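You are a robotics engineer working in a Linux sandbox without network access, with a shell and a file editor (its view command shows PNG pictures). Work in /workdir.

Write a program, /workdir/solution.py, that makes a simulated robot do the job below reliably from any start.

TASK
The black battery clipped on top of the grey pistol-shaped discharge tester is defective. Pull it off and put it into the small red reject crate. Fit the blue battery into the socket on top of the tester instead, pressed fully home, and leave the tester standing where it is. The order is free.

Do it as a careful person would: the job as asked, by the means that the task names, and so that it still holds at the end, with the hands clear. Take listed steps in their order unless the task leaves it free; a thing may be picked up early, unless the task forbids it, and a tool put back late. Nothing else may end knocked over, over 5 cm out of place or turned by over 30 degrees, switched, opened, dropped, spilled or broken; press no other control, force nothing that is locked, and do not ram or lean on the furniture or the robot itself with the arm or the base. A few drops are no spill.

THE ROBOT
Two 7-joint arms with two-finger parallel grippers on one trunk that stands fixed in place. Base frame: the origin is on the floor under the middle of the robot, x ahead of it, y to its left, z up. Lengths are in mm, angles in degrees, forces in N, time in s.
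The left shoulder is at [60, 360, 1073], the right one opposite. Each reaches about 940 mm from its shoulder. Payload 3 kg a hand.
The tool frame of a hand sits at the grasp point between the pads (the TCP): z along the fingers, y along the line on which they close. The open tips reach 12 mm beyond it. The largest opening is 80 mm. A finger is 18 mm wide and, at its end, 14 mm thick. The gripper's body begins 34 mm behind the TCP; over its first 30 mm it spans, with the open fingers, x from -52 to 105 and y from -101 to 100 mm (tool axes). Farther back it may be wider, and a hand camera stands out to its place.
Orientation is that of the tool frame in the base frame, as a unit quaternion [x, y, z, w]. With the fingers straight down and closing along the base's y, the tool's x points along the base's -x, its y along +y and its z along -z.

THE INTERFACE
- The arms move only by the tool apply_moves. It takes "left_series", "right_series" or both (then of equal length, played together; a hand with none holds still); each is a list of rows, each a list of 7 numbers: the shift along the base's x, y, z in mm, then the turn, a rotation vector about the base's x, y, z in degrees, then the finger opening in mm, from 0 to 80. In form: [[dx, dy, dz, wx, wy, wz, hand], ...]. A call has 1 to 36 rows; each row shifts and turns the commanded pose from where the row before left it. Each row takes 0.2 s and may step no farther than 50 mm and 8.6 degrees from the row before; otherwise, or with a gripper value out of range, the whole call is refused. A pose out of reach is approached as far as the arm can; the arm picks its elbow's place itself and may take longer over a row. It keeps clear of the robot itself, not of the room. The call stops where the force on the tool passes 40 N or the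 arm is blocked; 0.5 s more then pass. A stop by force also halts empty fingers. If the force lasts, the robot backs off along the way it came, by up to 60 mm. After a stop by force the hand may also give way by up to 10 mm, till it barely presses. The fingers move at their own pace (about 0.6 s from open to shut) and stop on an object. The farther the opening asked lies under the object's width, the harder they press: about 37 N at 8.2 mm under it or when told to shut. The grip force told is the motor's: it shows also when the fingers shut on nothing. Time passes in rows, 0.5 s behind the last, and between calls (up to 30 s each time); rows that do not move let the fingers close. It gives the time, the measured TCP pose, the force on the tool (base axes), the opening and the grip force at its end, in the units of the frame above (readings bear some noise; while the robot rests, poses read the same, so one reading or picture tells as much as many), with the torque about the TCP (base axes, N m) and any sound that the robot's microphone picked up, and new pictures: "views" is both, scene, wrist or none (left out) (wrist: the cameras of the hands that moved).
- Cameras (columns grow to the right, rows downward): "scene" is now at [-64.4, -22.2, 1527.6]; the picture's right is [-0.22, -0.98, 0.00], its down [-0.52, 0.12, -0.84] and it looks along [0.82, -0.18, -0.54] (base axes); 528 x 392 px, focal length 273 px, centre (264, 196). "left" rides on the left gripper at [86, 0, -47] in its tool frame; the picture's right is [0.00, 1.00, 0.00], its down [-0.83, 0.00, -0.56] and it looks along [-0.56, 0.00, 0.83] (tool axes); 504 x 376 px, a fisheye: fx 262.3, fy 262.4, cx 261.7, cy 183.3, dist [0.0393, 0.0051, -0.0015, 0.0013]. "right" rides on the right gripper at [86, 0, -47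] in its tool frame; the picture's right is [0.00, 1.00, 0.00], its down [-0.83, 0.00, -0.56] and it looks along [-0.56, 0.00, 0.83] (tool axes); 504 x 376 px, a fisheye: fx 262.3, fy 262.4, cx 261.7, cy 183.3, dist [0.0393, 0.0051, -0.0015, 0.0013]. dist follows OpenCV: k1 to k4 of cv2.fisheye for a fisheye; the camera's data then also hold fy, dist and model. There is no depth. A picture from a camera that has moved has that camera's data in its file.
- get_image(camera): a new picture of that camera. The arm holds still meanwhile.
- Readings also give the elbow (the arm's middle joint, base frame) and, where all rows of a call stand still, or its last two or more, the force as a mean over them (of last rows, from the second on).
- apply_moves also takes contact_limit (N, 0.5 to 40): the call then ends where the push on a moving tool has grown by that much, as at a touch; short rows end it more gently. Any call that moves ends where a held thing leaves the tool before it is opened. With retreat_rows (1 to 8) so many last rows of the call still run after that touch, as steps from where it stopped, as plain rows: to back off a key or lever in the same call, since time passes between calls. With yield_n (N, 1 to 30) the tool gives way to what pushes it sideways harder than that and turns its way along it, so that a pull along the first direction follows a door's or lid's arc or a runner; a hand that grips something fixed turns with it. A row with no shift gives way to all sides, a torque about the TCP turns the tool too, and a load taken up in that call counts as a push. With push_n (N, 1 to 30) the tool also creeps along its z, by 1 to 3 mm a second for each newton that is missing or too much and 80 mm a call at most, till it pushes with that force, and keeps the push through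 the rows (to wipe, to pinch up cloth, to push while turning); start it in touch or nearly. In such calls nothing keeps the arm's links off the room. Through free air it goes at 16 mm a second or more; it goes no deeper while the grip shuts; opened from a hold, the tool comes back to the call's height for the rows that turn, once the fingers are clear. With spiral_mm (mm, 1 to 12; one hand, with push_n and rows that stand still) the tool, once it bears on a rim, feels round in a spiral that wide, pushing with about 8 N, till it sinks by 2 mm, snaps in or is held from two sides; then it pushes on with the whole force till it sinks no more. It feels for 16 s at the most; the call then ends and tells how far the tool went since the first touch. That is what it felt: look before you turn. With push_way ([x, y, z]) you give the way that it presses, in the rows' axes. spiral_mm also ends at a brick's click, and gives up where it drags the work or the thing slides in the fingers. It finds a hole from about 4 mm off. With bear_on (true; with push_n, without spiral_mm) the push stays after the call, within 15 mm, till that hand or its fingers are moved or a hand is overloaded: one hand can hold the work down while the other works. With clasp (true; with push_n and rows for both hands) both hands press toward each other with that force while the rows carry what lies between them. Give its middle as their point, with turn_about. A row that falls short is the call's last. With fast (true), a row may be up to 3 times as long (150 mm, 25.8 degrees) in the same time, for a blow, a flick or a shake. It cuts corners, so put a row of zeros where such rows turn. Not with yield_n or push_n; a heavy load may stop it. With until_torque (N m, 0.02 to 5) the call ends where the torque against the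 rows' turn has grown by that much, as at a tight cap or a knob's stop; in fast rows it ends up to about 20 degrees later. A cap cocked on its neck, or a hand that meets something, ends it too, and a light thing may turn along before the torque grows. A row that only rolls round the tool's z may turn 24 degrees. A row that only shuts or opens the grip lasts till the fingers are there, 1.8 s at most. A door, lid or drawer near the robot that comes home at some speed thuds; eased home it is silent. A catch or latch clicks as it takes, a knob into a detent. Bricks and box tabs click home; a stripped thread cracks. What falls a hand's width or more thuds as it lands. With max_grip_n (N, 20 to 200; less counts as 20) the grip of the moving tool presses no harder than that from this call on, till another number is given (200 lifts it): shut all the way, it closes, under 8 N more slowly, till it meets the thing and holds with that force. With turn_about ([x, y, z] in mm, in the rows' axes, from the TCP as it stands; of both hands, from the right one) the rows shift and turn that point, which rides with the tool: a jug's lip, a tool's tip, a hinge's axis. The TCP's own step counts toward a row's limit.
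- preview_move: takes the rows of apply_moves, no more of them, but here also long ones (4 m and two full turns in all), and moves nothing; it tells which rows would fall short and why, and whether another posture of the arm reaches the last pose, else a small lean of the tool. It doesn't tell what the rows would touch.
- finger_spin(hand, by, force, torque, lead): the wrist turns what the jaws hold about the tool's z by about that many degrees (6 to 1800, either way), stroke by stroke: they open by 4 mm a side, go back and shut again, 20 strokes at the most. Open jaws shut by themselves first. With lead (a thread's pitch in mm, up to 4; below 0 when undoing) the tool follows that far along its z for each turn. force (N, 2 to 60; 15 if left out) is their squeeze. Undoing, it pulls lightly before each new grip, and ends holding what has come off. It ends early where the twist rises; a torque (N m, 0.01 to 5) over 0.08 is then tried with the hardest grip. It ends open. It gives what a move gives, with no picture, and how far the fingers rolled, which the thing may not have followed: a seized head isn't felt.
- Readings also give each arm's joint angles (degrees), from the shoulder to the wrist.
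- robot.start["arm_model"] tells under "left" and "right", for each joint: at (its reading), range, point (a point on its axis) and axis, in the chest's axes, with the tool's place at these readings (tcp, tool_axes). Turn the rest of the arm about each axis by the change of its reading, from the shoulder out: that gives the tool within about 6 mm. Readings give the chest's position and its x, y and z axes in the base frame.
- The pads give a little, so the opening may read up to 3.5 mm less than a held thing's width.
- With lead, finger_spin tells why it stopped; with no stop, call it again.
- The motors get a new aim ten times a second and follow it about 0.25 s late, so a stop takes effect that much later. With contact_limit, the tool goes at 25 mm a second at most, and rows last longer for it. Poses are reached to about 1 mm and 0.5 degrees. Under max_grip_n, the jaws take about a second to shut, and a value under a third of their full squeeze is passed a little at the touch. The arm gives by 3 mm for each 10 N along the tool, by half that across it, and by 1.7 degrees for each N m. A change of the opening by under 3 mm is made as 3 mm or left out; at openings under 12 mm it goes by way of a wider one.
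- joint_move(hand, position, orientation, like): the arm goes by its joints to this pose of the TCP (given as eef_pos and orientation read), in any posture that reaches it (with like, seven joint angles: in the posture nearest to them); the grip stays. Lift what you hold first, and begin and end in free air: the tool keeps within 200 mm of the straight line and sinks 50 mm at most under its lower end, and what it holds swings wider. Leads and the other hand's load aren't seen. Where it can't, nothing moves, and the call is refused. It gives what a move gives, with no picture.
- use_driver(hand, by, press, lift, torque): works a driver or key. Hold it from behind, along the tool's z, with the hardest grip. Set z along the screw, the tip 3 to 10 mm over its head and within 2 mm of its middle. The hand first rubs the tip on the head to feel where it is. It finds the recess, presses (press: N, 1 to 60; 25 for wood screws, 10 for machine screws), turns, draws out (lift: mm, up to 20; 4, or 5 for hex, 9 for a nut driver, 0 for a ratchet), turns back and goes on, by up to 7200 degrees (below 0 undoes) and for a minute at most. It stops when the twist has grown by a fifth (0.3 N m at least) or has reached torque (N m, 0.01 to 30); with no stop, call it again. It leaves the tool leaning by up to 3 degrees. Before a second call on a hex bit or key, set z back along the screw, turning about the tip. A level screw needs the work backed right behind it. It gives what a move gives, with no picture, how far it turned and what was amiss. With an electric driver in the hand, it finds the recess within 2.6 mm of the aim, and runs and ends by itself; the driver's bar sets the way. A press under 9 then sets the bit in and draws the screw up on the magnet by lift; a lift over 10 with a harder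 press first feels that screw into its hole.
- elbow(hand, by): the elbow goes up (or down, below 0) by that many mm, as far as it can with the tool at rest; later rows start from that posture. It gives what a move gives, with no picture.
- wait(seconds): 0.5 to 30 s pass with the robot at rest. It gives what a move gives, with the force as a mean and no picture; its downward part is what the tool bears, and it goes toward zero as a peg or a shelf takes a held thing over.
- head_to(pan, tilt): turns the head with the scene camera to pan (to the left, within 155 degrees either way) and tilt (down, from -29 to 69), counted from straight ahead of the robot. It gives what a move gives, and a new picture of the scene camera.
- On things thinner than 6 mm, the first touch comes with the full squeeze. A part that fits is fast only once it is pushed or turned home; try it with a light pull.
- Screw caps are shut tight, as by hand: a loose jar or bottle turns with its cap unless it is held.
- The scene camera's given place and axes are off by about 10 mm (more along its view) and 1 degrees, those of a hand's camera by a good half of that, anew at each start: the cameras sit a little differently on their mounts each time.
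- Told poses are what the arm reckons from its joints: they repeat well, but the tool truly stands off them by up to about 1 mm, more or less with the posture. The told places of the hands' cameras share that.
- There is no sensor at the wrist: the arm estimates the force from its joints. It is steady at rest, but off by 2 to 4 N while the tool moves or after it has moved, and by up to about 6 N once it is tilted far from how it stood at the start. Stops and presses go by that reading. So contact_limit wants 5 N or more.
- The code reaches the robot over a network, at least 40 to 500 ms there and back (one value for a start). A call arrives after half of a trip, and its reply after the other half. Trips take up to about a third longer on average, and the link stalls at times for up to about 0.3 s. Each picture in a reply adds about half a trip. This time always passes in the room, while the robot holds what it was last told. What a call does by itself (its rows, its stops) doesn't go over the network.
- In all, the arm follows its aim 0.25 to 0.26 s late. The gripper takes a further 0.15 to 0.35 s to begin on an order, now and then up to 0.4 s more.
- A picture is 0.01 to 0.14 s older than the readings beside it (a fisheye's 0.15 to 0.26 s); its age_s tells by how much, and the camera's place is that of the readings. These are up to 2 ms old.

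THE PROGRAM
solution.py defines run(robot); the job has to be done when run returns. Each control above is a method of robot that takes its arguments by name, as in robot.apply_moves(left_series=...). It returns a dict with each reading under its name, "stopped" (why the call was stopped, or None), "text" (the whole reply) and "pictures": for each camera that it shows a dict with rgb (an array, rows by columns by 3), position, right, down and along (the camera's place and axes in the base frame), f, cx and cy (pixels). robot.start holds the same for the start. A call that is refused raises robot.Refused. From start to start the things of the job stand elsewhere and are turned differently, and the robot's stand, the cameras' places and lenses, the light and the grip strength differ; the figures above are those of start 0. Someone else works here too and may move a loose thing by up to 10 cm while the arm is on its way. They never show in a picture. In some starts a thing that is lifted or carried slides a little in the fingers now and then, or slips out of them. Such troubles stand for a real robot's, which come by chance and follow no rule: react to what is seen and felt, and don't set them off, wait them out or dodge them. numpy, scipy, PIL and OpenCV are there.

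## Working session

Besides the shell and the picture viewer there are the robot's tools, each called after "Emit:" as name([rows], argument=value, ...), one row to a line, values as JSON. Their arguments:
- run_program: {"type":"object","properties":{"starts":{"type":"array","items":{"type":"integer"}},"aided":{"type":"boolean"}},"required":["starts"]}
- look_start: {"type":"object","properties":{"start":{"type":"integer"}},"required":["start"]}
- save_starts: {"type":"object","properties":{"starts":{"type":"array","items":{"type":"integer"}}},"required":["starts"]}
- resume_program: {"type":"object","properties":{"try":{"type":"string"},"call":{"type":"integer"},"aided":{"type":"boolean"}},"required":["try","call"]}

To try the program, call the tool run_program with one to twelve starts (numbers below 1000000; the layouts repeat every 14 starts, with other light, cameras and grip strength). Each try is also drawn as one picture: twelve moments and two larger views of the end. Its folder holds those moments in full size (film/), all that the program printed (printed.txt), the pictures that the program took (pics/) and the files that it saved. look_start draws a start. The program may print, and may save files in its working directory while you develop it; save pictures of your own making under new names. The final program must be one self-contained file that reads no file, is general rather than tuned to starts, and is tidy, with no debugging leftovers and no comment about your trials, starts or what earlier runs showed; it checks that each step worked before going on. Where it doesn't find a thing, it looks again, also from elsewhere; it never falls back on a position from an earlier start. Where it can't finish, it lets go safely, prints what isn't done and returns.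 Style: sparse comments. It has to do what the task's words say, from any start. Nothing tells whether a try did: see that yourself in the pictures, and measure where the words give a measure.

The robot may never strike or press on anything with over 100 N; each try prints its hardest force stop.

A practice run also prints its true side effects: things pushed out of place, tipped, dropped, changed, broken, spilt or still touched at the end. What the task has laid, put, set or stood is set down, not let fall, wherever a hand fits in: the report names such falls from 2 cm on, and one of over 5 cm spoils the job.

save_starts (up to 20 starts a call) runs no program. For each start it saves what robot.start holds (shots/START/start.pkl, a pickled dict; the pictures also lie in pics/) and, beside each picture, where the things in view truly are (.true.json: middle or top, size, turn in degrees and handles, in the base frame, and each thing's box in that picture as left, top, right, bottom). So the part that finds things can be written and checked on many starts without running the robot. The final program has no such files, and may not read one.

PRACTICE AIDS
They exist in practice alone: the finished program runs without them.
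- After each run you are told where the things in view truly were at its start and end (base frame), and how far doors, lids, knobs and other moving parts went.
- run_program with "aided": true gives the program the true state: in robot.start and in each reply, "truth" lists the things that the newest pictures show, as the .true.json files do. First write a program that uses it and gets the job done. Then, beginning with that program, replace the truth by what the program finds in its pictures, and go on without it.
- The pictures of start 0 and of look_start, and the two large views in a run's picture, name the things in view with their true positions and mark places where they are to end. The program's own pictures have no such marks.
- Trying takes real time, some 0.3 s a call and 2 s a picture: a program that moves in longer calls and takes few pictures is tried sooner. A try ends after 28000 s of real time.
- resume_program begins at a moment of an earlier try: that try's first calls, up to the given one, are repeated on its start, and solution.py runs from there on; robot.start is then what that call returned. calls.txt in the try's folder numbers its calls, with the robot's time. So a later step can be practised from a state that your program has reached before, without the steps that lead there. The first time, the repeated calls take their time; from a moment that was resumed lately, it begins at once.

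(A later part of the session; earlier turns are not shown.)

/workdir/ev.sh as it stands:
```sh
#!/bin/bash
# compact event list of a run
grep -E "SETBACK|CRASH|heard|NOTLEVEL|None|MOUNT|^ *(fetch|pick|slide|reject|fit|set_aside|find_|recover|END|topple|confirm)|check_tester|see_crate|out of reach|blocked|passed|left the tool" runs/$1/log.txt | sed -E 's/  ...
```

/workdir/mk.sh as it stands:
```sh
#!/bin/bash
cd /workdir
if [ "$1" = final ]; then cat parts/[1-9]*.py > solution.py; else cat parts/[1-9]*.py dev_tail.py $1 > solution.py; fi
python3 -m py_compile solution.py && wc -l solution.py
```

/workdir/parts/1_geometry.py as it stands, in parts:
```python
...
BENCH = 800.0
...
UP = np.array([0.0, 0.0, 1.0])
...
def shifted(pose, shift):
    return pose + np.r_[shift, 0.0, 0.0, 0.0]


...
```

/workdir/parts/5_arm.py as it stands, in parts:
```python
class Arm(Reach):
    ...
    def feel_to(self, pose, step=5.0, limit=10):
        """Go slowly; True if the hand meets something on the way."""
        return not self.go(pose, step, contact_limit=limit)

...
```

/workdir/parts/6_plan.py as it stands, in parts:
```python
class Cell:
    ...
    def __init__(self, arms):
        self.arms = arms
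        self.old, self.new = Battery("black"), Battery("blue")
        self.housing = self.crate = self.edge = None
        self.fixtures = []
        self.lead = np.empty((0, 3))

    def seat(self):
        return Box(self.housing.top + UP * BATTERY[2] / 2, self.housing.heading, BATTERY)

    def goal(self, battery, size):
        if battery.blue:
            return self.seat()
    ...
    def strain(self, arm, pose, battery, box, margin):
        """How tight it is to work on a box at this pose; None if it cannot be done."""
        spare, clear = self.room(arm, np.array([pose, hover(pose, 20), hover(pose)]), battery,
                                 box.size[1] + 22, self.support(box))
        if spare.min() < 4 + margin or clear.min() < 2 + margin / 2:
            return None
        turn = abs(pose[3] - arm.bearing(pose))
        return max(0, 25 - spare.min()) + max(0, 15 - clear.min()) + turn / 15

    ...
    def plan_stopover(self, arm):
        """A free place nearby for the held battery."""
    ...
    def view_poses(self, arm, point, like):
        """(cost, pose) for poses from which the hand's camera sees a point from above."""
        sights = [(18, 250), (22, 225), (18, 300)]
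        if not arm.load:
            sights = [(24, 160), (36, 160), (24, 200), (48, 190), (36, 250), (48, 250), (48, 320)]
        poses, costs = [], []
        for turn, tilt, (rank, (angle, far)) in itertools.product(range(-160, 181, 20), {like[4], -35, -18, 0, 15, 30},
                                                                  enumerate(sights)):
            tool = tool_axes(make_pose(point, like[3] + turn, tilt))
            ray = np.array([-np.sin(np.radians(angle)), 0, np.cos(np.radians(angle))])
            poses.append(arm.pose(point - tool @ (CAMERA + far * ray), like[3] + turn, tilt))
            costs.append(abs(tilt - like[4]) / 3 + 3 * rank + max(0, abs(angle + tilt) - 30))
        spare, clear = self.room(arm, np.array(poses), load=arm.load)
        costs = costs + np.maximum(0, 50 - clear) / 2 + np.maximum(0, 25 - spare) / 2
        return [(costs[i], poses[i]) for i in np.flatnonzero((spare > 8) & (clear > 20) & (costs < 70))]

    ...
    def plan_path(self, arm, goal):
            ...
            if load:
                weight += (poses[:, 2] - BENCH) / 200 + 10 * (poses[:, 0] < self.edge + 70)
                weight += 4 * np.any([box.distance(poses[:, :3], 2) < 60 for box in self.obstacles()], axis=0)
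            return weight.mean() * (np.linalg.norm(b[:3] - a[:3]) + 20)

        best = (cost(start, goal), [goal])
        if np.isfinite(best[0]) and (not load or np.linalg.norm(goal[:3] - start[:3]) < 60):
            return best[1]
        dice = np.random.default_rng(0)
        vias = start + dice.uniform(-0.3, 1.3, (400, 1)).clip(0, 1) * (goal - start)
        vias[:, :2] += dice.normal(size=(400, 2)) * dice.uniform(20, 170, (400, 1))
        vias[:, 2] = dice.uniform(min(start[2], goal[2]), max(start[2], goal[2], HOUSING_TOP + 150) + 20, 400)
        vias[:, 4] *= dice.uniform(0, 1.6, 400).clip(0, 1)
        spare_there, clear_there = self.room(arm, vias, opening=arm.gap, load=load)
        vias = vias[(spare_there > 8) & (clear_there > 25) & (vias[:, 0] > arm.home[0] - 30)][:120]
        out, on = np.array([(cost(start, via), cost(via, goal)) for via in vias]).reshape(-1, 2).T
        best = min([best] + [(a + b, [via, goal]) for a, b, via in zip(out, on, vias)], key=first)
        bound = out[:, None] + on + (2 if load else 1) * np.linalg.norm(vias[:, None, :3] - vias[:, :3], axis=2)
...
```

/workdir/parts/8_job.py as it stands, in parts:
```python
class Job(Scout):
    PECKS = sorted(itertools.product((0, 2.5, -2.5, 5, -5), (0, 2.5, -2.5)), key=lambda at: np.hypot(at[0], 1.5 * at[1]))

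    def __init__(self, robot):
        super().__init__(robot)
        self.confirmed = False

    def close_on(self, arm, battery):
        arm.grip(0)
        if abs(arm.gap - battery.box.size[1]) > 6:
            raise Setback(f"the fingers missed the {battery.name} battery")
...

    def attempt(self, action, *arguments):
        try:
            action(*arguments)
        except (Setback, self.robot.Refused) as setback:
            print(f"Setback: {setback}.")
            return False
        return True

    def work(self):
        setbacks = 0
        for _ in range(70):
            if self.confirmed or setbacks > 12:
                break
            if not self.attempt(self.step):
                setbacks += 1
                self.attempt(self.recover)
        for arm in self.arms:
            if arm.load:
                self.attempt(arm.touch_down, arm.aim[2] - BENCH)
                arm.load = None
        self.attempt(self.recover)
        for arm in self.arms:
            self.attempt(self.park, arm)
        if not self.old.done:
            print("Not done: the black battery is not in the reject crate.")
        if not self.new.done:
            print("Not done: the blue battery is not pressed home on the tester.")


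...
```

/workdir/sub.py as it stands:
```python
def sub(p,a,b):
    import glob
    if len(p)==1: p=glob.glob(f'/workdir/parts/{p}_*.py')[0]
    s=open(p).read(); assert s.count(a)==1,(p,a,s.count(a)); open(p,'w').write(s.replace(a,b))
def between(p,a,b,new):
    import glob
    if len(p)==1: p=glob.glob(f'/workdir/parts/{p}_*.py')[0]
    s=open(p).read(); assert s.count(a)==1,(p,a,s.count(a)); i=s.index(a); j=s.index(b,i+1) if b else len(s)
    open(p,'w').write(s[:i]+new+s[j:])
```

```bash
cd /workdir && ./ev.sh 017_start0 170 | sed -n '/fetch blue/,$p'; echo; ./ev.sh 017_start13 170
```

```text
fetch blue
 pick left blue [857. 86. 825. -64. 25. 0.] Box([722.5 0. 840. ] 91.5) -90
set_aside left Box([722.5 0. 840. ] 91.5)
 see_battery blue Box([723.3 -1. 840. ] -88.2) ERR [1. 0.3 0. ] 0.8 tilt 90 NOTLEVEL up=False [26. 50. 80.] 3.7s
fetch blue
 see_battery blue Box([722.6 -0.6 840. ] -88.4) ERR [ 0.6 -0.4 0. ] 0.6 tilt 90 NOTLEVEL up=False [26. 50. 80.] 4.3s
 topple left blue [724. -43. 881. 92. -20. 0.] [722. 19. 881. 92. -20. 0.]
find_battery blue
 see_battery blue Box([721.8 51. 813. ] -89.1) ERR [-1. -0.2 0. ] -0.1 tilt 180 NOTLEVEL up=False [80. 50. 26.] 3.7s
fetch blue
 see_battery blue Box([723.5 47.7 813. ] -88.6) ERR [2.3 1.5 0. ] 0.4 tilt 180 NOTLEVEL up=False [80. 50. 26.] 3.6s
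 pick left blue [723. 70. 825. 91. -38. 0.] Box([687.5 35. 840. ] 2.6) 90
 see_battery blue Box([722.4 50.1 813. ] -89.3) ERR [-0.1 0.4 0. ] -0.3 tilt 180 NOTLEVEL up=False [80. 50. 26.] 4.4s
set_aside left Box([687.5 35. 840. ] 2.6)
 see_battery blue Box([680.7 34.4 840. ] 2.6) ERR [-0.3 0.4 0. ] -0.4 tilt 90 NOTLEVEL up=False [26. 50. 80.] 3.8s
fetch blue
 see_battery blue Box([680.6 34.3 840. ] 2.5) ERR [-0.4 0.3 0. ] -0.5 tilt 90 NOTLEVEL up=False [26. 50. 80.] 3.8s
 topple left blue [723. 36. 879. 2. 0. 0.] [661. 33. 879. 2. 0. 0.]
find_battery blue
fetch blue
 pick left blue [629. 32. 824. 3. 20. 0.] None
fit left
 check_tester Box([ 639.8 -186.7 1007.5] 356.0) ERR [0. 2. 0.] -0.0 0.0s
 #161 t314.8 l n6 [ 640.1 -187.5 1075.4]  g 49.6 push_n=30 heard: snap
confirm
 find_crate
 see_crate Box([858. 258.1 815. ] 11.2) ERR [2.2 0.7 0. ] 0.2 0.5s
 see_crate Box([858. 258.1 815. ] 11.2) ERR [2.2 0.7 0. ] 0.2 0.5s
 see_crate Box([858. 258.1 815. ] 11.2) ERR [2.2 0.7 0. ] 0.2 0.5s
 see_crate Box([861.1 259. 815. ] 10.7) ERR [5.4 1. 0. ] -0.3 0.5s
recover
END True True True clock 351.3 calls 184

find_tester
find_crate
 see_crate Box([668.8 438.8 815. ] -72.2) ERR [ 1.5 -9.1 0. ] -0.2 0.5s
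find_battery blue
fetch black
 MOUNT [2.43, 2.9, -1.05, -0.79, 0.02, 0.19, 0.14]
 pick left black [ 691. -148. 1074. -51. 20. 0.] None
 #34 t66.7 l n2 [ 692.1 -146.5 1066.7]  g 49.9 heard: pop
reject left
 #42 t81.8 l n13 [ 690.8 294. 1059.6]  g 27.4 stopped in row 6 (left hand): the held thing left the tool; the comman heard: thud
SETBACK the black battery slipped out of the fingers ['reject']
recover
find_battery black
fetch black
 pick left black [704. 264. 822. -93. 0. 0.] None
reject left
 see_crate Box([677.1 441.4 815. ] -72.3) ERR [ 1.6 -0.4 0. ] -0.3 0.5s
see_crate Box([676.2 441.7 815. ] -72.5) ERR [ 1. -1.2 0. ] -0.5 0.5s
fetch blue
 pick left blue [525. 233. 825. 31. -38. 0.] Box([577.5 175. 840. ] -49.7) 90
set_aside left Box([577.5 175. 840. ] -49.7)
 see_battery blue Box([578.4 175.3 840. ] -50.2) ERR [-0.7 -0.3 0. ] -0.2 tilt 90 NOTLEVEL up=False [26. 50. 80.] 3.4s
fetch blue
 see_battery blue Box([578.2 175.3 840. ] -50.3) ERR [-0.7 -0.5 0. ] -0.3 tilt 90 NOTLEVEL up=False [26. 50. 80.] 3.3s
 topple left blue [605. 143. 879. -50. 0. 0.] [565. 191. 879. -50. 0. 0.]
find_battery blue
 see_battery blue Box([546.4 213.9 813. ] -50.4) ERR [0.4 0.3 0. ] -0.4 tilt 180 NOTLEVEL up=False [80. 50. 26.] 3.2s
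fetch blue
 see_battery blue Box([546.7 213.6 813. ] -50.6) ERR [0.7 0.3 0. ] -0.6 tilt 180 NOTLEVEL up=False [80. 50. 26.] 3.8s
 pick left blue [561. 196. 825. -51. -38. 0.] Box([577.5 175. 840. ] -49.7) 90
 see_battery blue Box([546.4 213.2 813. ] -50.3) ERR [ 0.9 -0.2 0. ] -0.3 tilt 180 NOTLEVEL up=False [80. 50. 26.] 3.9s
set_aside left Box([577.5 175. 840. ] -49.7)
 see_battery blue Box([576.7 175.8 840. ] -50.2) ERR [-0.1 -0.3 0. ] -0.2 tilt 90 NOTLEVEL up=False [26. 50. 80.] 3.2s
fetch blue
 see_battery blue Box([576.9 176.2 840. ] -50.4) ERR [-0.2 0. 0. ] -0.4 tilt 90 NOTLEVEL up=False [26. 50. 80.] 3.2s
 topple left blue [604. 144. 879. -50. 0. 0.] [564. 192. 879. -50. 0. 0.]
find_battery blue
fetch blue
 MOUNT [-3.37, 1.64, -13.2, 0.08, 0.03, 0.09, -0.27]
 pick right blue [547. 212. 822. 130. 0. 0.] None
fit right
 check_tester Box([ 692.1 -146.6 1007.5] 128.0) ERR [0.4 1.2 0. ] -1.0 0.0s
 #177 t336.5 r n6 [ 691.6 -147.5 1072.8]  g 49.8 push_n=30 heard: snap
confirm
 find_crate
 see_crate Box([681.4 442.1 815. ] -72.3) ERR [2.2 3.9 0. ] -0.3 0.5s
recover
END True True True clock 353.7 calls 190
```

View /workdir/runs/017_start0/film.png

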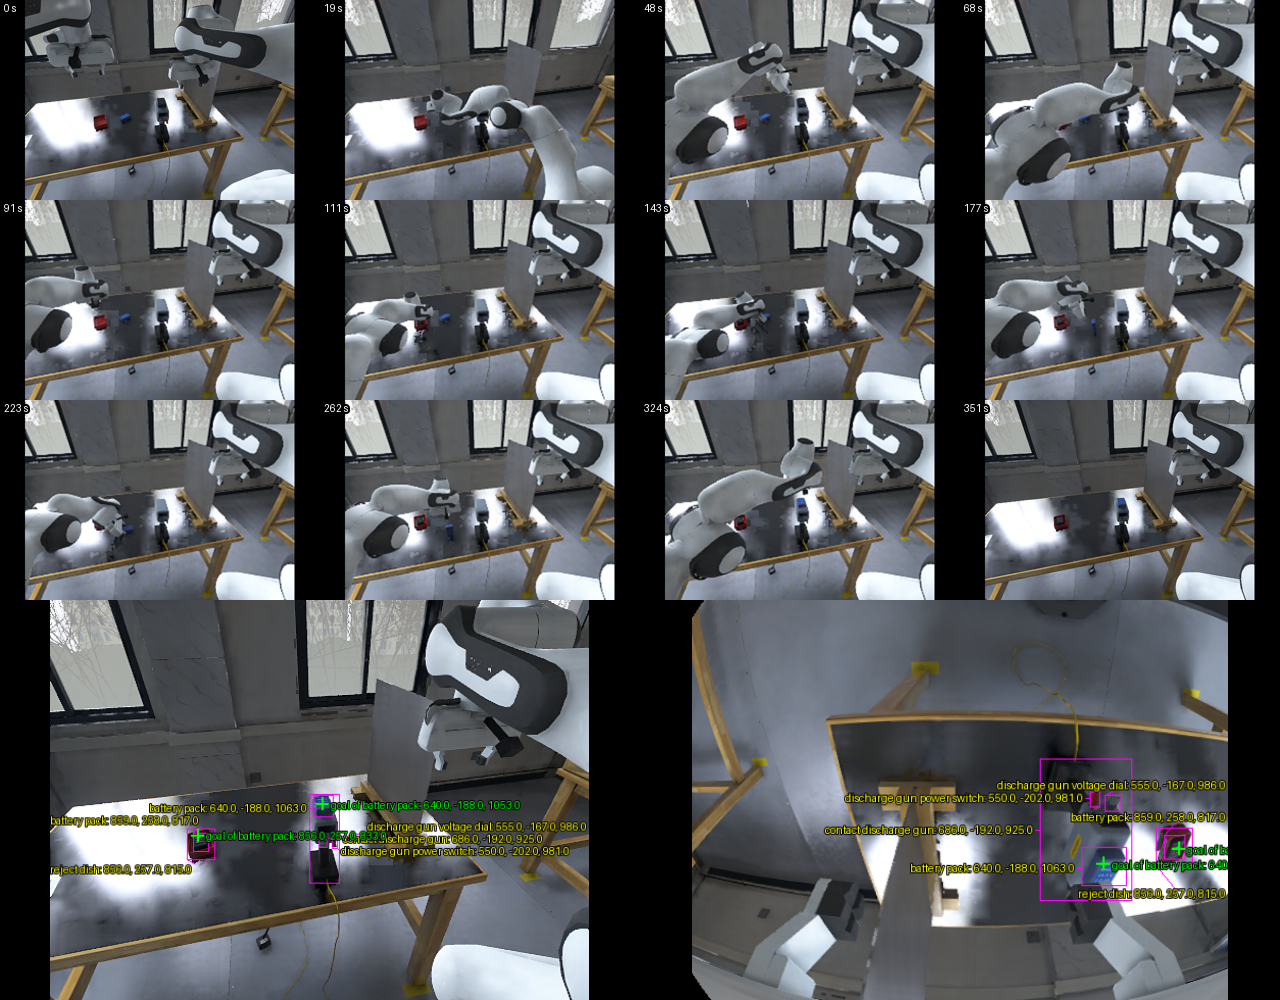

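```bash
cd /workdir && cat > e1.py <<'E'
from sub import *
sub('6','''        self.lead = np.empty((0, 3))
''','''        self.lead = np.empty((0, 3))
        self.dice, self.repeats = np.random.default_rng(0), 0

    def variety(self):
        """A cost that makes plans differ once the same setback has come again."""
        return self.dice.uniform(0, 10 * self.repeats)
''')
sub('6','max(0, 15 - clear.min()) + turn / 15','max(0, 15 - clear.min()) + turn / 15 + self.variety()')
sub('6','''        return [(costs[i], poses[i]) for i in np.flatnonzero((spare > 8) & (clear > 20) & (costs < 70))]''','''        usable = (spare > 8) & (clear > 20) & (costs < 70)
        return [(costs[i] + self.variety(), poses[i]) for i in np.flatnonzero(usable)]''')
sub('6','''        dice = np.random.default_rng(0)
''','''        dice = self.dice
''')
sub('8','''    PECKS = sorted(itertools.product((0, 2.5, -2.5, 5, -5), (0, 2.5, -2.5)), key=lambda at: np.hypot(at[0], 1.5 * at[1]))
''','''    """The steps of the swap; each is chosen from what was last seen, felt and heard."""
    PECKS = sorted(itertools.product((0, 2.5, -2.5, 5, -5), (0, 2.5, -2.5)),
                   key=lambda offset: np.hypot(offset[0], 1.5 * offset[1]))
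''')
sub('8','''        self.confirmed = False
''','''        self.confirmed, self.setbacks = False, []
''')
between('8','    def attempt(self','''        if not self.old.done:
            print''','''    def put_down(self, arm):
        place = self.plan_stopover(arm)
        if place:
            self.attempt(self.set_aside, arm, place)
        if arm.load:
            arm.load = None
            arm.feel_to(shifted(arm.aim, (BENCH - arm.aim[2]) * UP))

    def attempt(self, action, *arguments):
        try:
            action(*arguments)
        except (Setback, self.robot.Refused) as setback:
            print(f"Setback: {setback}.")
            self.repeats = self.setbacks.count(str(setback))
            self.setbacks.append(str(setback))
            return False
        return True

    def work(self):
        for _ in range(80):
            if self.confirmed or len(self.setbacks) > 15:
                break
            if not self.attempt(self.step):
                self.attempt(self.recover)
        for arm in self.arms:
            if arm.load:
                self.attempt(self.put_down, arm)
        self.attempt(self.recover)
        for arm in self.arms:
            self.attempt(self.park, arm)
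''')
E
python3 e1.py && ./mk.sh
```

```text
1479 solution.py
```

Emit:
run_program(starts=[100,101,102,103,104,105,106,107,108,109,110,111])

```text
start 100: the program ran to its end; ended at 1723 s after 775 calls; force stops 0; side effects: gun pack on the floor; reject dish was pushed out of place; gun pack was dropped, not set down; picture: runs/018_start100/film.png
truly, at the start (base frame, mm): contact discharge gun middle [938.0, -263.0, 925.0], turned 64.0 degrees; battery pack middle [896.0, -243.0, 1063.0], turned 64.0 degrees; reject dish middle [591.0, 234.0, 815.0], turned 142.0 degrees; battery pack middle [827.0, -85.0, 813.0], turned 46.0 degrees
truly, at the end (base frame, mm): contact discharge gun middle [937.0, -263.0, 925.0], turned 64.0 degrees; battery pack middle [312.0, 20.0, 13.0], turned -19.0 degrees; reject dish middle [637.0, 285.0, 815.0], turned 106.0 degrees; battery pack middle [827.0, -85.0, 813.0], turned 46.0 degrees
truly, parts that move: discharge gun voltage dial turns from 0 (shut) to 180 (open) degrees: 0 at the start, 0 to 0 on the way, 0 at the end; discharge gun power switch turns from 0 (shut) to 48 (open) degrees: -0 at the start, -0 to -0 on the way, -0 at the end; contact discharge gun trigger slides from 0 (shut) to 6 (open) mm: -0 at the start, -0 to -0 on the way, -0 at the end
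Setback: the black battery slipped out of the fingers.
Setback: the black battery is not to be seen.
Setback: the black battery is not to be seen.
Setback: the black battery is not to be seen.
Setback: the black battery is out of reach.
Setback: the black battery is out of reach.
Setback: the black battery is out of reach.
Setback: the black battery is out of reach.
Setback: the black battery is not to be seen.
Setback: the black battery is out of reach.
Setback: the black battery is not to be seen.
Setback: the black battery is out of reach.
Setback: the left hand was held up on its way.
Setback: the black battery is not to be seen.
Setback: there is no clear way for the right hand.
Setback: the black battery is not to be seen.
Not done: the black battery is not in the reject crate.
Not done: the blue battery is not pressed home on the tester.
END False False

start 101: the program ran to its end; ended at 156 s after 94 calls; force stops 0; side effects: none; picture: runs/018_start101/film.png
truly, at the start (base frame, mm): contact discharge gun middle [849.0, -170.0, 925.0], turned 162.0 degrees; battery pack middle [835.0, -214.0, 1063.0], turned 162.0 degrees; reject dish middle [625.0, 306.0, 815.0], turned 56.0 degrees; battery pack middle [723.0, 144.0, 813.0], turned -13.0 degrees
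truly, at the end (base frame, mm): contact discharge gun middle [848.0, -169.0, 925.0], turned 162.0 degrees; battery pack middle [627.0, 308.0, 817.0], turned 146.0 degrees; reject dish middle [625.0, 306.0, 815.0], turned 56.0 degrees; battery pack middle [834.0, -214.0, 1063.0], turned -19.0 degrees
truly, parts that move: discharge gun voltage dial turns from 0 (shut) to 180 (open) degrees: 0 at the start, 0 to 0 on the way, 0 at the end; contact discharge gun trigger slides from 0 (shut) to 6 (open) mm: -0 at the start, -0 to -0 on the way, -0 at the end; discharge gun power switch turns from 0 (shut) to 48 (open) degrees: -0 at the start, -0 to -0 on the way, -0 at the end
END True True

start 102: the program ran to its end; ended at 210 s after 129 calls; force stops 0; side effects: none; picture: runs/018_start102/film.png
truly, at the start (base frame, mm): contact discharge gun middle [676.0, -307.0, 925.0], turned 50.0 degrees; battery pack middle [640.0, -277.0, 1063.0], turned 50.0 degrees; reject dish middle [630.0, 255.0, 815.0], turned 124.0 degrees; battery pack middle [684.0, -17.0, 813.0], turned -115.0 degrees; discharge gun power switch middle [558.0, -236.0, 981.0], turned to -0.0 degrees (shut 0.0, open 48.0); discharge gun voltage dial middle [582.0, -211.0, 986.0], turned to 0.0 degrees (shut 0.0, open 180.0)
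truly, at the end (base frame, mm): contact discharge gun middle [676.0, -304.0, 925.0], turned 51.0 degrees; battery pack middle [632.0, 255.0, 817.0], turned 34.0 degrees; reject dish middle [631.0, 255.0, 815.0], turned 124.0 degrees; battery pack middle [640.0, -275.0, 1063.0], turned -130.0 degrees; discharge gun power switch middle [558.0, -235.0, 981.0], turned to -0.0 degrees (shut 0.0, open 48.0); discharge gun voltage dial middle [582.0, -209.0, 986.0], turned to 0.0 degrees (shut 0.0, open 180.0)
truly, parts that move: discharge gun power switch turns from 0 (shut) to 48 (open) degrees: -0 at the start, -0 to -0 on the way, -0 at the end; discharge gun voltage dial turns from 0 (shut) to 180 (open) degrees: 0 at the start, 0 to 0 on the way, 0 at the end; contact discharge gun trigger slides from 0 (shut) to 6 (open) mm: -0 at the start, -0 to -0 on the way, -0 at the end
Setback: the blue battery slipped out of the fingers.
END True True

start 103: the program ran to its end; ended at 169 s after 105 calls; force stops 0; side effects: none; picture: runs/018_start103/film.png
truly, at the start (base frame, mm): contact discharge gun middle [667.0, -172.0, 925.0], turned -157.0 degrees; battery pack middle [686.0, -215.0, 1063.0], turned -157.0 degrees; reject dish middle [544.0, 348.0, 815.0], turned 164.0 degrees; battery pack middle [842.0, 231.0, 813.0], turned 83.0 degrees; discharge gun voltage dial middle [708.0, -300.0, 986.0], turned to 0.0 degrees (shut 0.0, open 180.0)
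truly, at the end (base frame, mm): contact discharge gun middle [668.0, -173.0, 925.0], turned -157.0 degrees; battery pack middle [542.0, 349.0, 817.0], turned -106.0 degrees; reject dish middle [544.0, 349.0, 815.0], turned 164.0 degrees; battery pack middle [687.0, -215.0, 1063.0], turned 24.0 degrees
truly, parts that move: discharge gun voltage dial turns from 0 (shut) to 180 (open) degrees: 0 at the start, 0 to 0 on the way, 0 at the end
END True True

start 104: the program ran to its end; ended at 165 s after 83 calls; force stops 0; side effects: gun pack was dropped, not set down; picture: runs/018_start104/film.png
truly, at the start (base frame, mm): contact discharge gun middle [787.0, -157.0, 925.0], turned -109.0 degrees; battery pack middle [831.0, -172.0, 1063.0], turned -109.0 degrees; reject dish middle [699.0, 200.0, 815.0], turned -52.0 degrees; battery pack middle [649.0, 58.0, 813.0], turned -145.0 degrees
truly, at the end (base frame, mm): contact discharge gun middle [787.0, -157.0, 925.0], turned -109.0 degrees; battery pack middle [783.0, -40.0, 813.0], turned -101.0 degrees; reject dish middle [699.0, 200.0, 815.0], turned -52.0 degrees; battery pack middle [649.0, 58.0, 813.0], turned -145.0 degrees
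truly, parts that move: contact discharge gun trigger slides from 0 (shut) to 6 (open) mm: -0 at the start, -0 to -0 on the way, -0 at the end; discharge gun voltage dial turns from 0 (shut) to 180 (open) degrees: 0 at the start, 0 to 0 on the way, 0 at the end; discharge gun power switch turns from 0 (shut) to 48 (open) degrees: -0 at the start, -0 to -0 on the way, -0 at the end
Setback: the black battery slipped out of the fingers.
Setback: there is no clear way for the left hand.
Setback: there is no clear way for the left hand.
Setback: there is no clear way for the left hand.
Setback: there is no clear way for the left hand.
Setback: there is no clear way for the left hand.
Setback: there is no clear way for the left hand.
Setback: there is no clear way for the left hand.
Setback: there is no clear way for the left hand.
Setback: there is no clear way for the left hand.
Setback: there is no clear way for the left hand.
Setback: there is no clear way for the left hand.
Setback: there is no clear way for the left hand.
Setback: there is no clear way for the left hand.
Setback: there is no clear way for the left hand.
Setback: there is no clear way for the left hand.
Setback: there is no clear way for the left hand.
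Not done: the black battery is not in the reject crate.
Not done: the blue battery is not pressed home on the tester.
END False False

start 105: the program ran to its end; ended at 229 s after 137 calls; force stops 0; side effects: none; picture: runs/018_start105/film.png
truly, at the start (base frame, mm): contact discharge gun middle [695.0, 47.0, 925.0], turned -104.0 degrees; battery pack middle [740.0, 36.0, 1063.0], turned -104.0 degrees; reject dish middle [831.0, 351.0, 815.0], turned 166.0 degrees; battery pack middle [579.0, -122.0, 813.0], turned -175.0 degrees
truly, at the end (base frame, mm): contact discharge gun middle [697.0, 46.0, 925.0], turned -104.0 degrees; battery pack middle [830.0, 349.0, 817.0], turned -104.0 degrees; reject dish middle [830.0, 349.0, 815.0], turned 166.0 degrees; battery pack middle [742.0, 35.0, 1063.0], turned 76.0 degrees
truly, parts that move: discharge gun voltage dial turns from 0 (shut) to 180 (open) degrees: 0 at the start, 0 to 0 on the way, 0 at the end; contact discharge gun trigger slides from 0 (shut) to 6 (open) mm: -0 at the start, -0 to -0 on the way, -0 at the end; discharge gun power switch turns from 0 (shut) to 48 (open) degrees: -0 at the start, -0 to -0 on the way, -0 at the end
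Setback: the blue battery slipped out of the fingers.
Setback: the blue battery slipped out of the fingers.
Setback: the left hand did not get where it should.
END True True

start 106: the program ran to its end; ended at 251 s after 131 calls; force stops 0; side effects: none; picture: runs/018_start106/film.png
truly, at the start (base frame, mm): contact discharge gun middle [797.0, -142.0, 925.0], turned -85.0 degrees; battery pack middle [843.0, -138.0, 1063.0], turned -85.0 degrees; reject dish middle [591.0, 421.0, 815.0], turned 30.0 degrees; battery pack middle [551.0, 147.0, 813.0], turned 103.0 degrees
truly, at the end (base frame, mm): contact discharge gun middle [798.0, -140.0, 925.0], turned -85.0 degrees; battery pack middle [591.0, 422.0, 817.0], turned -60.0 degrees; reject dish middle [591.0, 422.0, 815.0], turned 30.0 degrees; battery pack middle [844.0, -137.0, 1063.0], turned 95.0 degrees
truly, parts that move: contact discharge gun trigger slides from 0 (shut) to 6 (open) mm: -0 at the start, -0 to -0 on the way, -0 at the end; discharge gun voltage dial turns from 0 (shut) to 180 (open) degrees: 0 at the start, 0 to 0 on the way, 0 at the end; discharge gun power switch turns from 0 (shut) to 48 (open) degrees: -0 at the start, -0 to -0 on the way, -0 at the end
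END True True

start 107: the program ran to its end; ended at 164 s after 98 calls; force stops 0; side effects: none; picture: runs/018_start107/film.png
truly, at the start (base frame, mm): contact discharge gun middle [706.0, -179.0, 925.0], turned 53.0 degrees; battery pack middle [669.0, -151.0, 1063.0], turned 53.0 degrees; reject dish middle [626.0, 374.0, 815.0], turned -4.0 degrees; battery pack middle [843.0, 23.0, 813.0], turned -158.0 degrees; discharge gun power switch middle [586.0, -114.0, 981.0], turned to -0.0 degrees (shut 0.0, open 48.0); discharge gun voltage dial middle [609.0, -87.0, 986.0], turned to 0.0 degrees (shut 0.0, open 180.0)
truly, at the end (base frame, mm): contact discharge gun middle [705.0, -178.0, 925.0], turned 53.0 degrees; battery pack middle [628.0, 374.0, 817.0], turned 86.0 degrees; reject dish middle [626.0, 375.0, 815.0], turned -4.0 degrees; battery pack middle [668.0, -150.0, 1063.0], turned -128.0 degrees
truly, parts that move: discharge gun power switch turns from 0 (shut) to 48 (open) degrees: -0 at the start, -0 to -0 on the way, -0 at the end; discharge gun voltage dial turns from 0 (shut) to 180 (open) degrees: 0 at the start, 0 to 0 on the way, 0 at the end; contact discharge gun trigger slides from 0 (shut) to 6 (open) mm: -0 at the start, -0 to -0 on the way, -0 at the end
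END True True

start 108: the program ran to its end; ended at 212 s after 115 calls; force stops 0; side effects: none; picture: runs/018_start108/film.png
truly, at the start (base frame, mm): contact discharge gun middle [868.0, -101.0, 925.0], turned 37.0 degrees; battery pack middle [840.0, -64.0, 1063.0], turned 37.0 degrees; reject dish middle [601.0, 385.0, 815.0], turned 135.0 degrees; battery pack middle [694.0, 185.0, 813.0], turned 160.0 degrees
truly, at the end (base frame, mm): contact discharge gun middle [869.0, -100.0, 925.0], turned 38.0 degrees; battery pack middle [602.0, 383.0, 817.0], turned 45.0 degrees; reject dish middle [601.0, 385.0, 815.0], turned 135.0 degrees; battery pack middle [841.0, -63.0, 1063.0], turned -143.0 degrees
truly, parts that move: discharge gun power switch turns from 0 (shut) to 48 (open) degrees: -0 at the start, -0 to -0 on the way, -0 at the end; discharge gun voltage dial turns from 0 (shut) to 180 (open) degrees: 0 at the start, 0 to 0 on the way, 0 at the end
END True True

start 109: the program ran to its end; ended at 498 s after 315 calls; force stops 0; side effects: none; picture: runs/018_start109/film.png
truly, at the start (base frame, mm): contact discharge gun middle [924.0, -33.0, 925.0], turned 128.0 degrees; battery pack middle [887.0, -61.0, 1063.0], turned 128.0 degrees; reject dish middle [662.0, 206.0, 815.0], turned -161.0 degrees; battery pack middle [616.0, -64.0, 813.0], turned -86.0 degrees
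truly, at the end (base frame, mm): contact discharge gun middle [923.0, -31.0, 925.0], turned 128.0 degrees; battery pack middle [663.0, 205.0, 817.0], turned 109.0 degrees; reject dish middle [662.0, 205.0, 815.0], turned -161.0 degrees; battery pack middle [886.0, -60.0, 1063.0], turned -54.0 degrees
truly, parts that move: discharge gun voltage dial turns from 0 (shut) to 180 (open) degrees: 0 at the start, 0 to 0 on the way, 0 at the end; discharge gun power switch turns from 0 (shut) to 48 (open) degrees: -0 at the start, -0 to -0 on the way, -0 at the end; contact discharge gun trigger slides from 0 (shut) to 6 (open) mm: -0 at the start, -0 to -0 on the way, -0 at the end
Setback: the red crate is not to be seen.
Setback: the red crate is not to be seen.
Setback: the red crate is not to be seen.
Setback: the red crate is not to be seen.
Setback: the red crate is not to be seen.
Setback: the red crate is not to be seen.
END True True

start 110: the program ran to its end; ended at 149 s after 98 calls; force stops 0; side effects: none; picture: runs/018_start110/film.png
truly, at the start (base frame, mm): contact discharge gun middle [799.0, -176.0, 925.0], turned -20.0 degrees; battery pack middle [815.0, -132.0, 1063.0], turned -20.0 degrees; reject dish middle [615.0, 308.0, 815.0], turned 76.0 degrees; battery pack middle [615.0, -186.0, 813.0], turned 61.0 degrees; discharge gun power switch middle [825.0, -41.0, 981.0], turned to -0.0 degrees (shut 0.0, open 48.0)
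truly, at the end (base frame, mm): contact discharge gun middle [800.0, -176.0, 925.0], turned -20.0 degrees; battery pack middle [616.0, 311.0, 817.0], turned -14.0 degrees; reject dish middle [616.0, 308.0, 815.0], turned 76.0 degrees; battery pack middle [815.0, -132.0, 1063.0], turned 161.0 degrees
truly, parts that move: discharge gun power switch turns from 0 (shut) to 48 (open) degrees: -0 at the start, -0 to -0 on the way, -0 at the end; discharge gun voltage dial turns from 0 (shut) to 180 (open) degrees: 0 at the start, 0 to 0 on the way, 0 at the end; contact discharge gun trigger slides from 0 (shut) to 6 (open) mm: -0 at the start, -0 to -0 on the way, -0 at the end
END True True

start 111: the program ran to its end; ended at 337 s after 183 calls; force stops 1, the hardest at 40 N; side effects: none; picture: runs/018_start111/film.png
truly, at the start (base frame, mm): contact discharge gun middle [662.0, -111.0, 925.0], turned -141.0 degrees; battery pack middle [691.0, -147.0, 1063.0], turned -141.0 degrees; reject dish middle [677.0, 443.0, 815.0], turned 108.0 degrees; battery pack middle [506.0, 222.0, 813.0], turned -59.0 degrees
truly, at the end (base frame, mm): contact discharge gun middle [662.0, -110.0, 925.0], turned -141.0 degrees; battery pack middle [678.0, 443.0, 817.0], turned -162.0 degrees; reject dish middle [678.0, 444.0, 815.0], turned 108.0 degrees; battery pack middle [691.0, -146.0, 1063.0], turned -142.0 degrees
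truly, parts that move: contact discharge gun trigger slides from 0 (shut) to 6 (open) mm: -0 at the start, -0 to -0 on the way, -0 at the end; discharge gun voltage dial turns from 0 (shut) to 180 (open) degrees: 0 at the start, 0 to 0 on the way, 0 at the end; discharge gun power switch turns from 0 (shut) to 48 (open) degrees: -0 at the start, -0 to -0 on the way, -0 at the end
Setback: the red crate is not to be seen.
Setback: the red crate is not to be seen.
END True True
```

```bash
cd /workdir && grep -n -m1 -B12 -A8 "SETBACK" runs/018_start100/log.txt | cut -c1-200; echo; grep -n -B8 -A3 "held up" runs/018_start100/log.txt | cut -c1-200; ./ev.sh 018_start100 150 | grep -v "None" | sed -n 12,60p
```

```text
71-      #34 t55.1 r n2 [ 894.2 -240.4 1067.7] F [-2.2  0.8  2.2] g 49.9  heard: pop
72-      #35 t55.9 r n1 [ 894.1 -240.6 1066.7] F [-1.5  2.5  1.4] g 49.9 
73-      #36 t57.0 r n1 [ 894.3 -241.8 1066.1] F [-1.3  1.2 -0.2] g 58.0 
74-      #37 t58.0 r n2 [ 895.2 -241.3 1074.7] F [-1.3  0.2 -1.2] g 58.0 
75-      #38 t59.6 r n1 [ 895.3 -241.3 1074.6] F [-1.5  2.8 -1.3] g 49.9 
76-      #39 t60.9 r n3 [ 895.8 -241.8 1082. ] F [-0.8  0.6 -1.3] g 49.6 
77-reject right
78-      #40 t62.4 r n4 [ 887.1 -238.9 1107.6] F [-0.6  1.5 -3.6] g 49.9 
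79- park left
80- plan_path ([ 580.   28. 1101.  -20.    2.    0.] [ 540.  245. 1017.  -17.   15.    0.]) 1.1s
81-      #41 t67.5 r n17 [ 579.6   26.9 1101.3] F [ 0.5  0.  -3.4] g 49.3 
82-      #42 t70.2 r n10 [ 540.6  243.3 1017.5] F [-0.8 -0.6 -0.8] g 12.4 stopped in row 10 (right hand): the held thing left the tool; the comm heard: thud
83:SETBACK the black battery slipped out of the fingers ['reject']
84-recover
85-      #43 t71.5 r n1 [ 540.2  243.6 1017. ] F [-0.6 -0.2 -1.1] g 20.1  heard: thud
86-      #44 t73.3 r n1 [ 540.2  243.5 1017. ] F [-0.8 -0.5 -1.2] g 80.0 
87-find_battery black
88- glance [541. 243. 860.]
89-  park left
90-  plan_path ([557. 231. 959. -37.   0.   0.]) 0.0s
91-      #45 t74.9 r n4 [557.1 231.5 958.5] F [-1.  -0.4  0.4] g 80.0 

1167-  plan_path ([595. 220. 959. -40.   0.   0.]) 0.0s
1168-      #598 t1314.2 l n13 [594.2 219.5 957.6] F [-1.5 -0.3 -0.2] g 80.0 
1169-      #599 t1315.0 l n1 [594.9 220.2 957.6] F [-0.7  0.1 -0.5] g 80.0 
1170-      #600 image left
1171- see_battery black None NOTLEVEL up=False None 3.7s
1172- park right
1173- plan_path ([ 600.   60. 1330.    0.    0.    0.]) 0.0s
1174-      #601 t1322.0 l n12 [ 599.5   66.4 1314.8] F [-1.1 -1.1  0.5] g 80.0  left hand out of reach, approached as far as the arm can: row 12 (row 12: joint 1 at its end (1 is at the shoulder); sho
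1175:SETBACK the left hand was held up on its way ['find_battery']
1176-recover
1177-find_battery black
1178- glance [1010. -292.  860.]
 #43 t71.5 r n1 [ 540.2 243.6 1017. ]  g 20.1 heard: thud
find_battery black
SETBACK the black battery is not to be seen ['find_battery']
recover
find_battery black
SETBACK the black battery is not to be seen ['find_battery']
recover
find_battery black
SETBACK the black battery is not to be seen ['find_battery']
recover
find_battery black
 see_battery black Box([ 889.2 -206.9 825. ] -26.5) NOTLEVEL up=False [80. 26. 50.] 4.0s
fetch black
SETBACK the black battery is out of reach ['fetch']
recover
find_battery black
 see_battery black Box([ 910.7 -216.7 825. ] -27.4) NOTLEVEL up=False [80. 26. 50.] 3.9s
fetch black
SETBACK the black battery is out of reach ['fetch']
recover
find_battery black
 see_battery black Box([ 909.3 -215.9 825. ] -27.2) NOTLEVEL up=False [80. 26. 50.] 3.9s
fetch black
SETBACK the black battery is out of reach ['fetch']
recover
find_battery black
 see_battery black Box([ 909.1 -215.7 825. ] -27.4) NOTLEVEL up=False [80. 26. 50.] 4.0s
fetch black
SETBACK the black battery is out of reach ['fetch']
recover
find_battery black
SETBACK the black battery is not to be seen ['find_battery']
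recover
find_battery black
fetch black
SETBACK the black battery is out of reach ['fetch']
recover
find_battery black
SETBACK the black battery is not to be seen ['find_battery']
recover
find_battery black
 see_battery black Box([1009.6 -292.2 840. ] -45.0) NOTLEVEL up=False [26. 50. 80.] 4.5s
fetch black
SETBACK the black battery is out of reach ['fetch']
recover
find_battery black
 #601 t1322.0 l n12 [ 599.5 66.4 1314.8]  g 80.0 left hand out of reach, approached as far as the arm can: row 12 (row 12: joint 1 at its end (1 is at
SETBACK the left hand was held up on its way ['find_battery']
recover
```

```bash
cd /workdir && grep -n -m2 -B12 -A3 "SETBACK" runs/018_start104/log.txt | cut -c1-200; echo; grep -n -B8 -A3 "did not get" runs/018_start105/log.txt | cut -c1-200; grep -n -B3 -A3 "passed its" runs/018_start111/log.txt | cut -c1-200
```

```text
71-      #34 t59.8 r n1 [ 832.6 -172.6 1065.2] F [ 1.4 -2.   1.7] g 49.9 
72-      #35 t60.9 r n2 [ 832.7 -173.1 1066.6] F [ 0.9 -1.6  2.2] g 49.9  heard: pop
73-      #36 t61.7 r n1 [ 832.2 -172.7 1066.4] F [ 0.8 -1.   3. ] g 49.9 
74-      #37 t62.9 r n1 [ 831.9 -172.8 1066. ] F [-0.3 -1.   1.8] g 57.9 
75-      #38 t64.0 r n2 [ 833.1 -172.8 1074.2] F [ 0.8 -1.6 -0.8] g 57.9 
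76-      #39 t65.8 r n1 [ 833.2 -172.6 1074. ] F [-0.4 -3.1  1.2] g 49.9 
77-      #40 t67.1 r n3 [ 832.8 -172.5 1081.6] F [ 0.5 -1.5 -3. ] g 49.9 
78-set_aside right Box([772.5   0.  813. ] 135.0)
79-      #41 t68.6 r n4 [ 824.7 -169.9 1106.9] F [ 0.4 -3.1 -1.6] g 49.9 
80- park left
81- plan_path ([ 793.  -32. 1108.  -19.   25.    0.] [771.  11. 997. -39.  25.   0.] [763.  10. 864. -45.  25.   0.]) 0.7s
82-      #42 t71.2 r n6 [ 794.   -33.2 1107.4] F [ 0.7 -3.5  0.4] g 0.0 stopped in row 6 (right hand): the held thing left the tool; the comma heard: thud
83:SETBACK the black battery slipped out of the fingers ['set_aside']
84-recover
85-      #43 t72.3 r n1 [ 794.   -33.5 1107.3] F [ 1.1 -3.3  0.7] g 8.0 
86-      #44 t73.7 r n1 [ 794.   -33.5 1107.3] F [ 1.  -3.5  0.7] g 80.0 
--
138-      #70 image left
139-      free [-1.1  0.2  0.6] 0.2
140-  see_battery black Box([792.9 -42.3 813. ] 169.6) 0.3s
141-      #71 t129.5 l n1 [769.3 -38.3 882.2] F [-3.1 -1.   0.9] g 68.0 
142-      #72 t133.5 l n13 [792.5 -43.4 825. ] F [-1.2  0.1  1.5] g 68.0 contact_limit=10 
143-      #73 t134.4 l n1 [792.5 -43.4 825. ] F [-1.6  0.   1.6] g 68.0 
144-      #74 t135.2 l n1 [792.8 -42.7 825. ] F [-1.9 -0.6  1.8] g 68.0 
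145-      #75 t137.0 l n1 [792.8 -42.6 825.1] F [-2.  -0.9  2.3] g 49.8 
146-      #76 t138.4 l n3 [792.6 -41.8 831.3] F [-1.  -1.9 -0.6] g 49.8 
147-reject left
148-      #77 t139.9 l n4 [784.7 -40.2 858. ] F [-2.7 -0.3 -0.5] g 49.8 
149- park right
150:SETBACK there is no clear way for the left hand ['reject', 'plan_path']
151-recover
152-reject left
153- park right

220- check_tester Box([ 740.1   34.7 1007.5] 166.4) 0.0s
221- park right
222- plan_path ([ 731.   37. 1106. -194.  -20.    0.]) 0.4s
223-      #111 t194.8 l n5 [ 731.3   36.7 1106.9] F [ 0.2 -0.1 -2.5] g 49.3 
224-      #112 t196.6 l n5 [ 738.2   35.3 1089.2] F [-5.9  2.3  3.7] g 49.3 contact_limit=10 
225-      #113 t197.5 l n1 [ 738.2   35.4 1089.2] F [-6.   2.3  3.9] g 49.3 
226-      #114 t198.4 l n1 [ 739.4   35.  1089.1] F [-5.6  1.8  5.3] g 49.3 
227-      #115 t199.3 l n1 [ 739.8   34.7 1088.9] F [-7.2  3.  15.3] g 49.3 
228:SETBACK the left hand did not get where it should ['fit']
229-recover
230-fit left
231-      #116 t200.3 l n1 [ 740.3   34.8 1086.9] F [-7.6  2.3 19.4] g 49.3 contact_limit=10  heard: snap
115-      #59 t114.2 l n24 [678.6 442.7 833.6] F [-0.5  1.2  1. ] g 49.9 contact_limit=7 
116-      #60 t117.0 l n11 [679.2 443.  827.5] F [0.2 1.3 2.1] g 49.9 contact_limit=7 stopped in row 10 (left hand): the force on the tool changed by as muc
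117-      #61 t118.2 l n1 [677.9 442.6 827.7] F [-0.1  1.1 -0.8] g 49.9 
118:      #62 t119.5 l n3 [678.3 442.9 828. ] F [-1.4  0.7  1.2] g 51.9 stopped in row 3 (left hand): the force on the tool passed its limit a
119-      #63 t121.8 l n7 [678.7 442.8 845.7] F [-0.9  1.3 -1.9] g 51.9 
120-      #64 t123.1 l n1 [678.7 442.7 845.7] F [-1.2  1.2 -1.8] g 66.1 
121- let_go left Box([677.8 442.3 817. ] -71.9)
```

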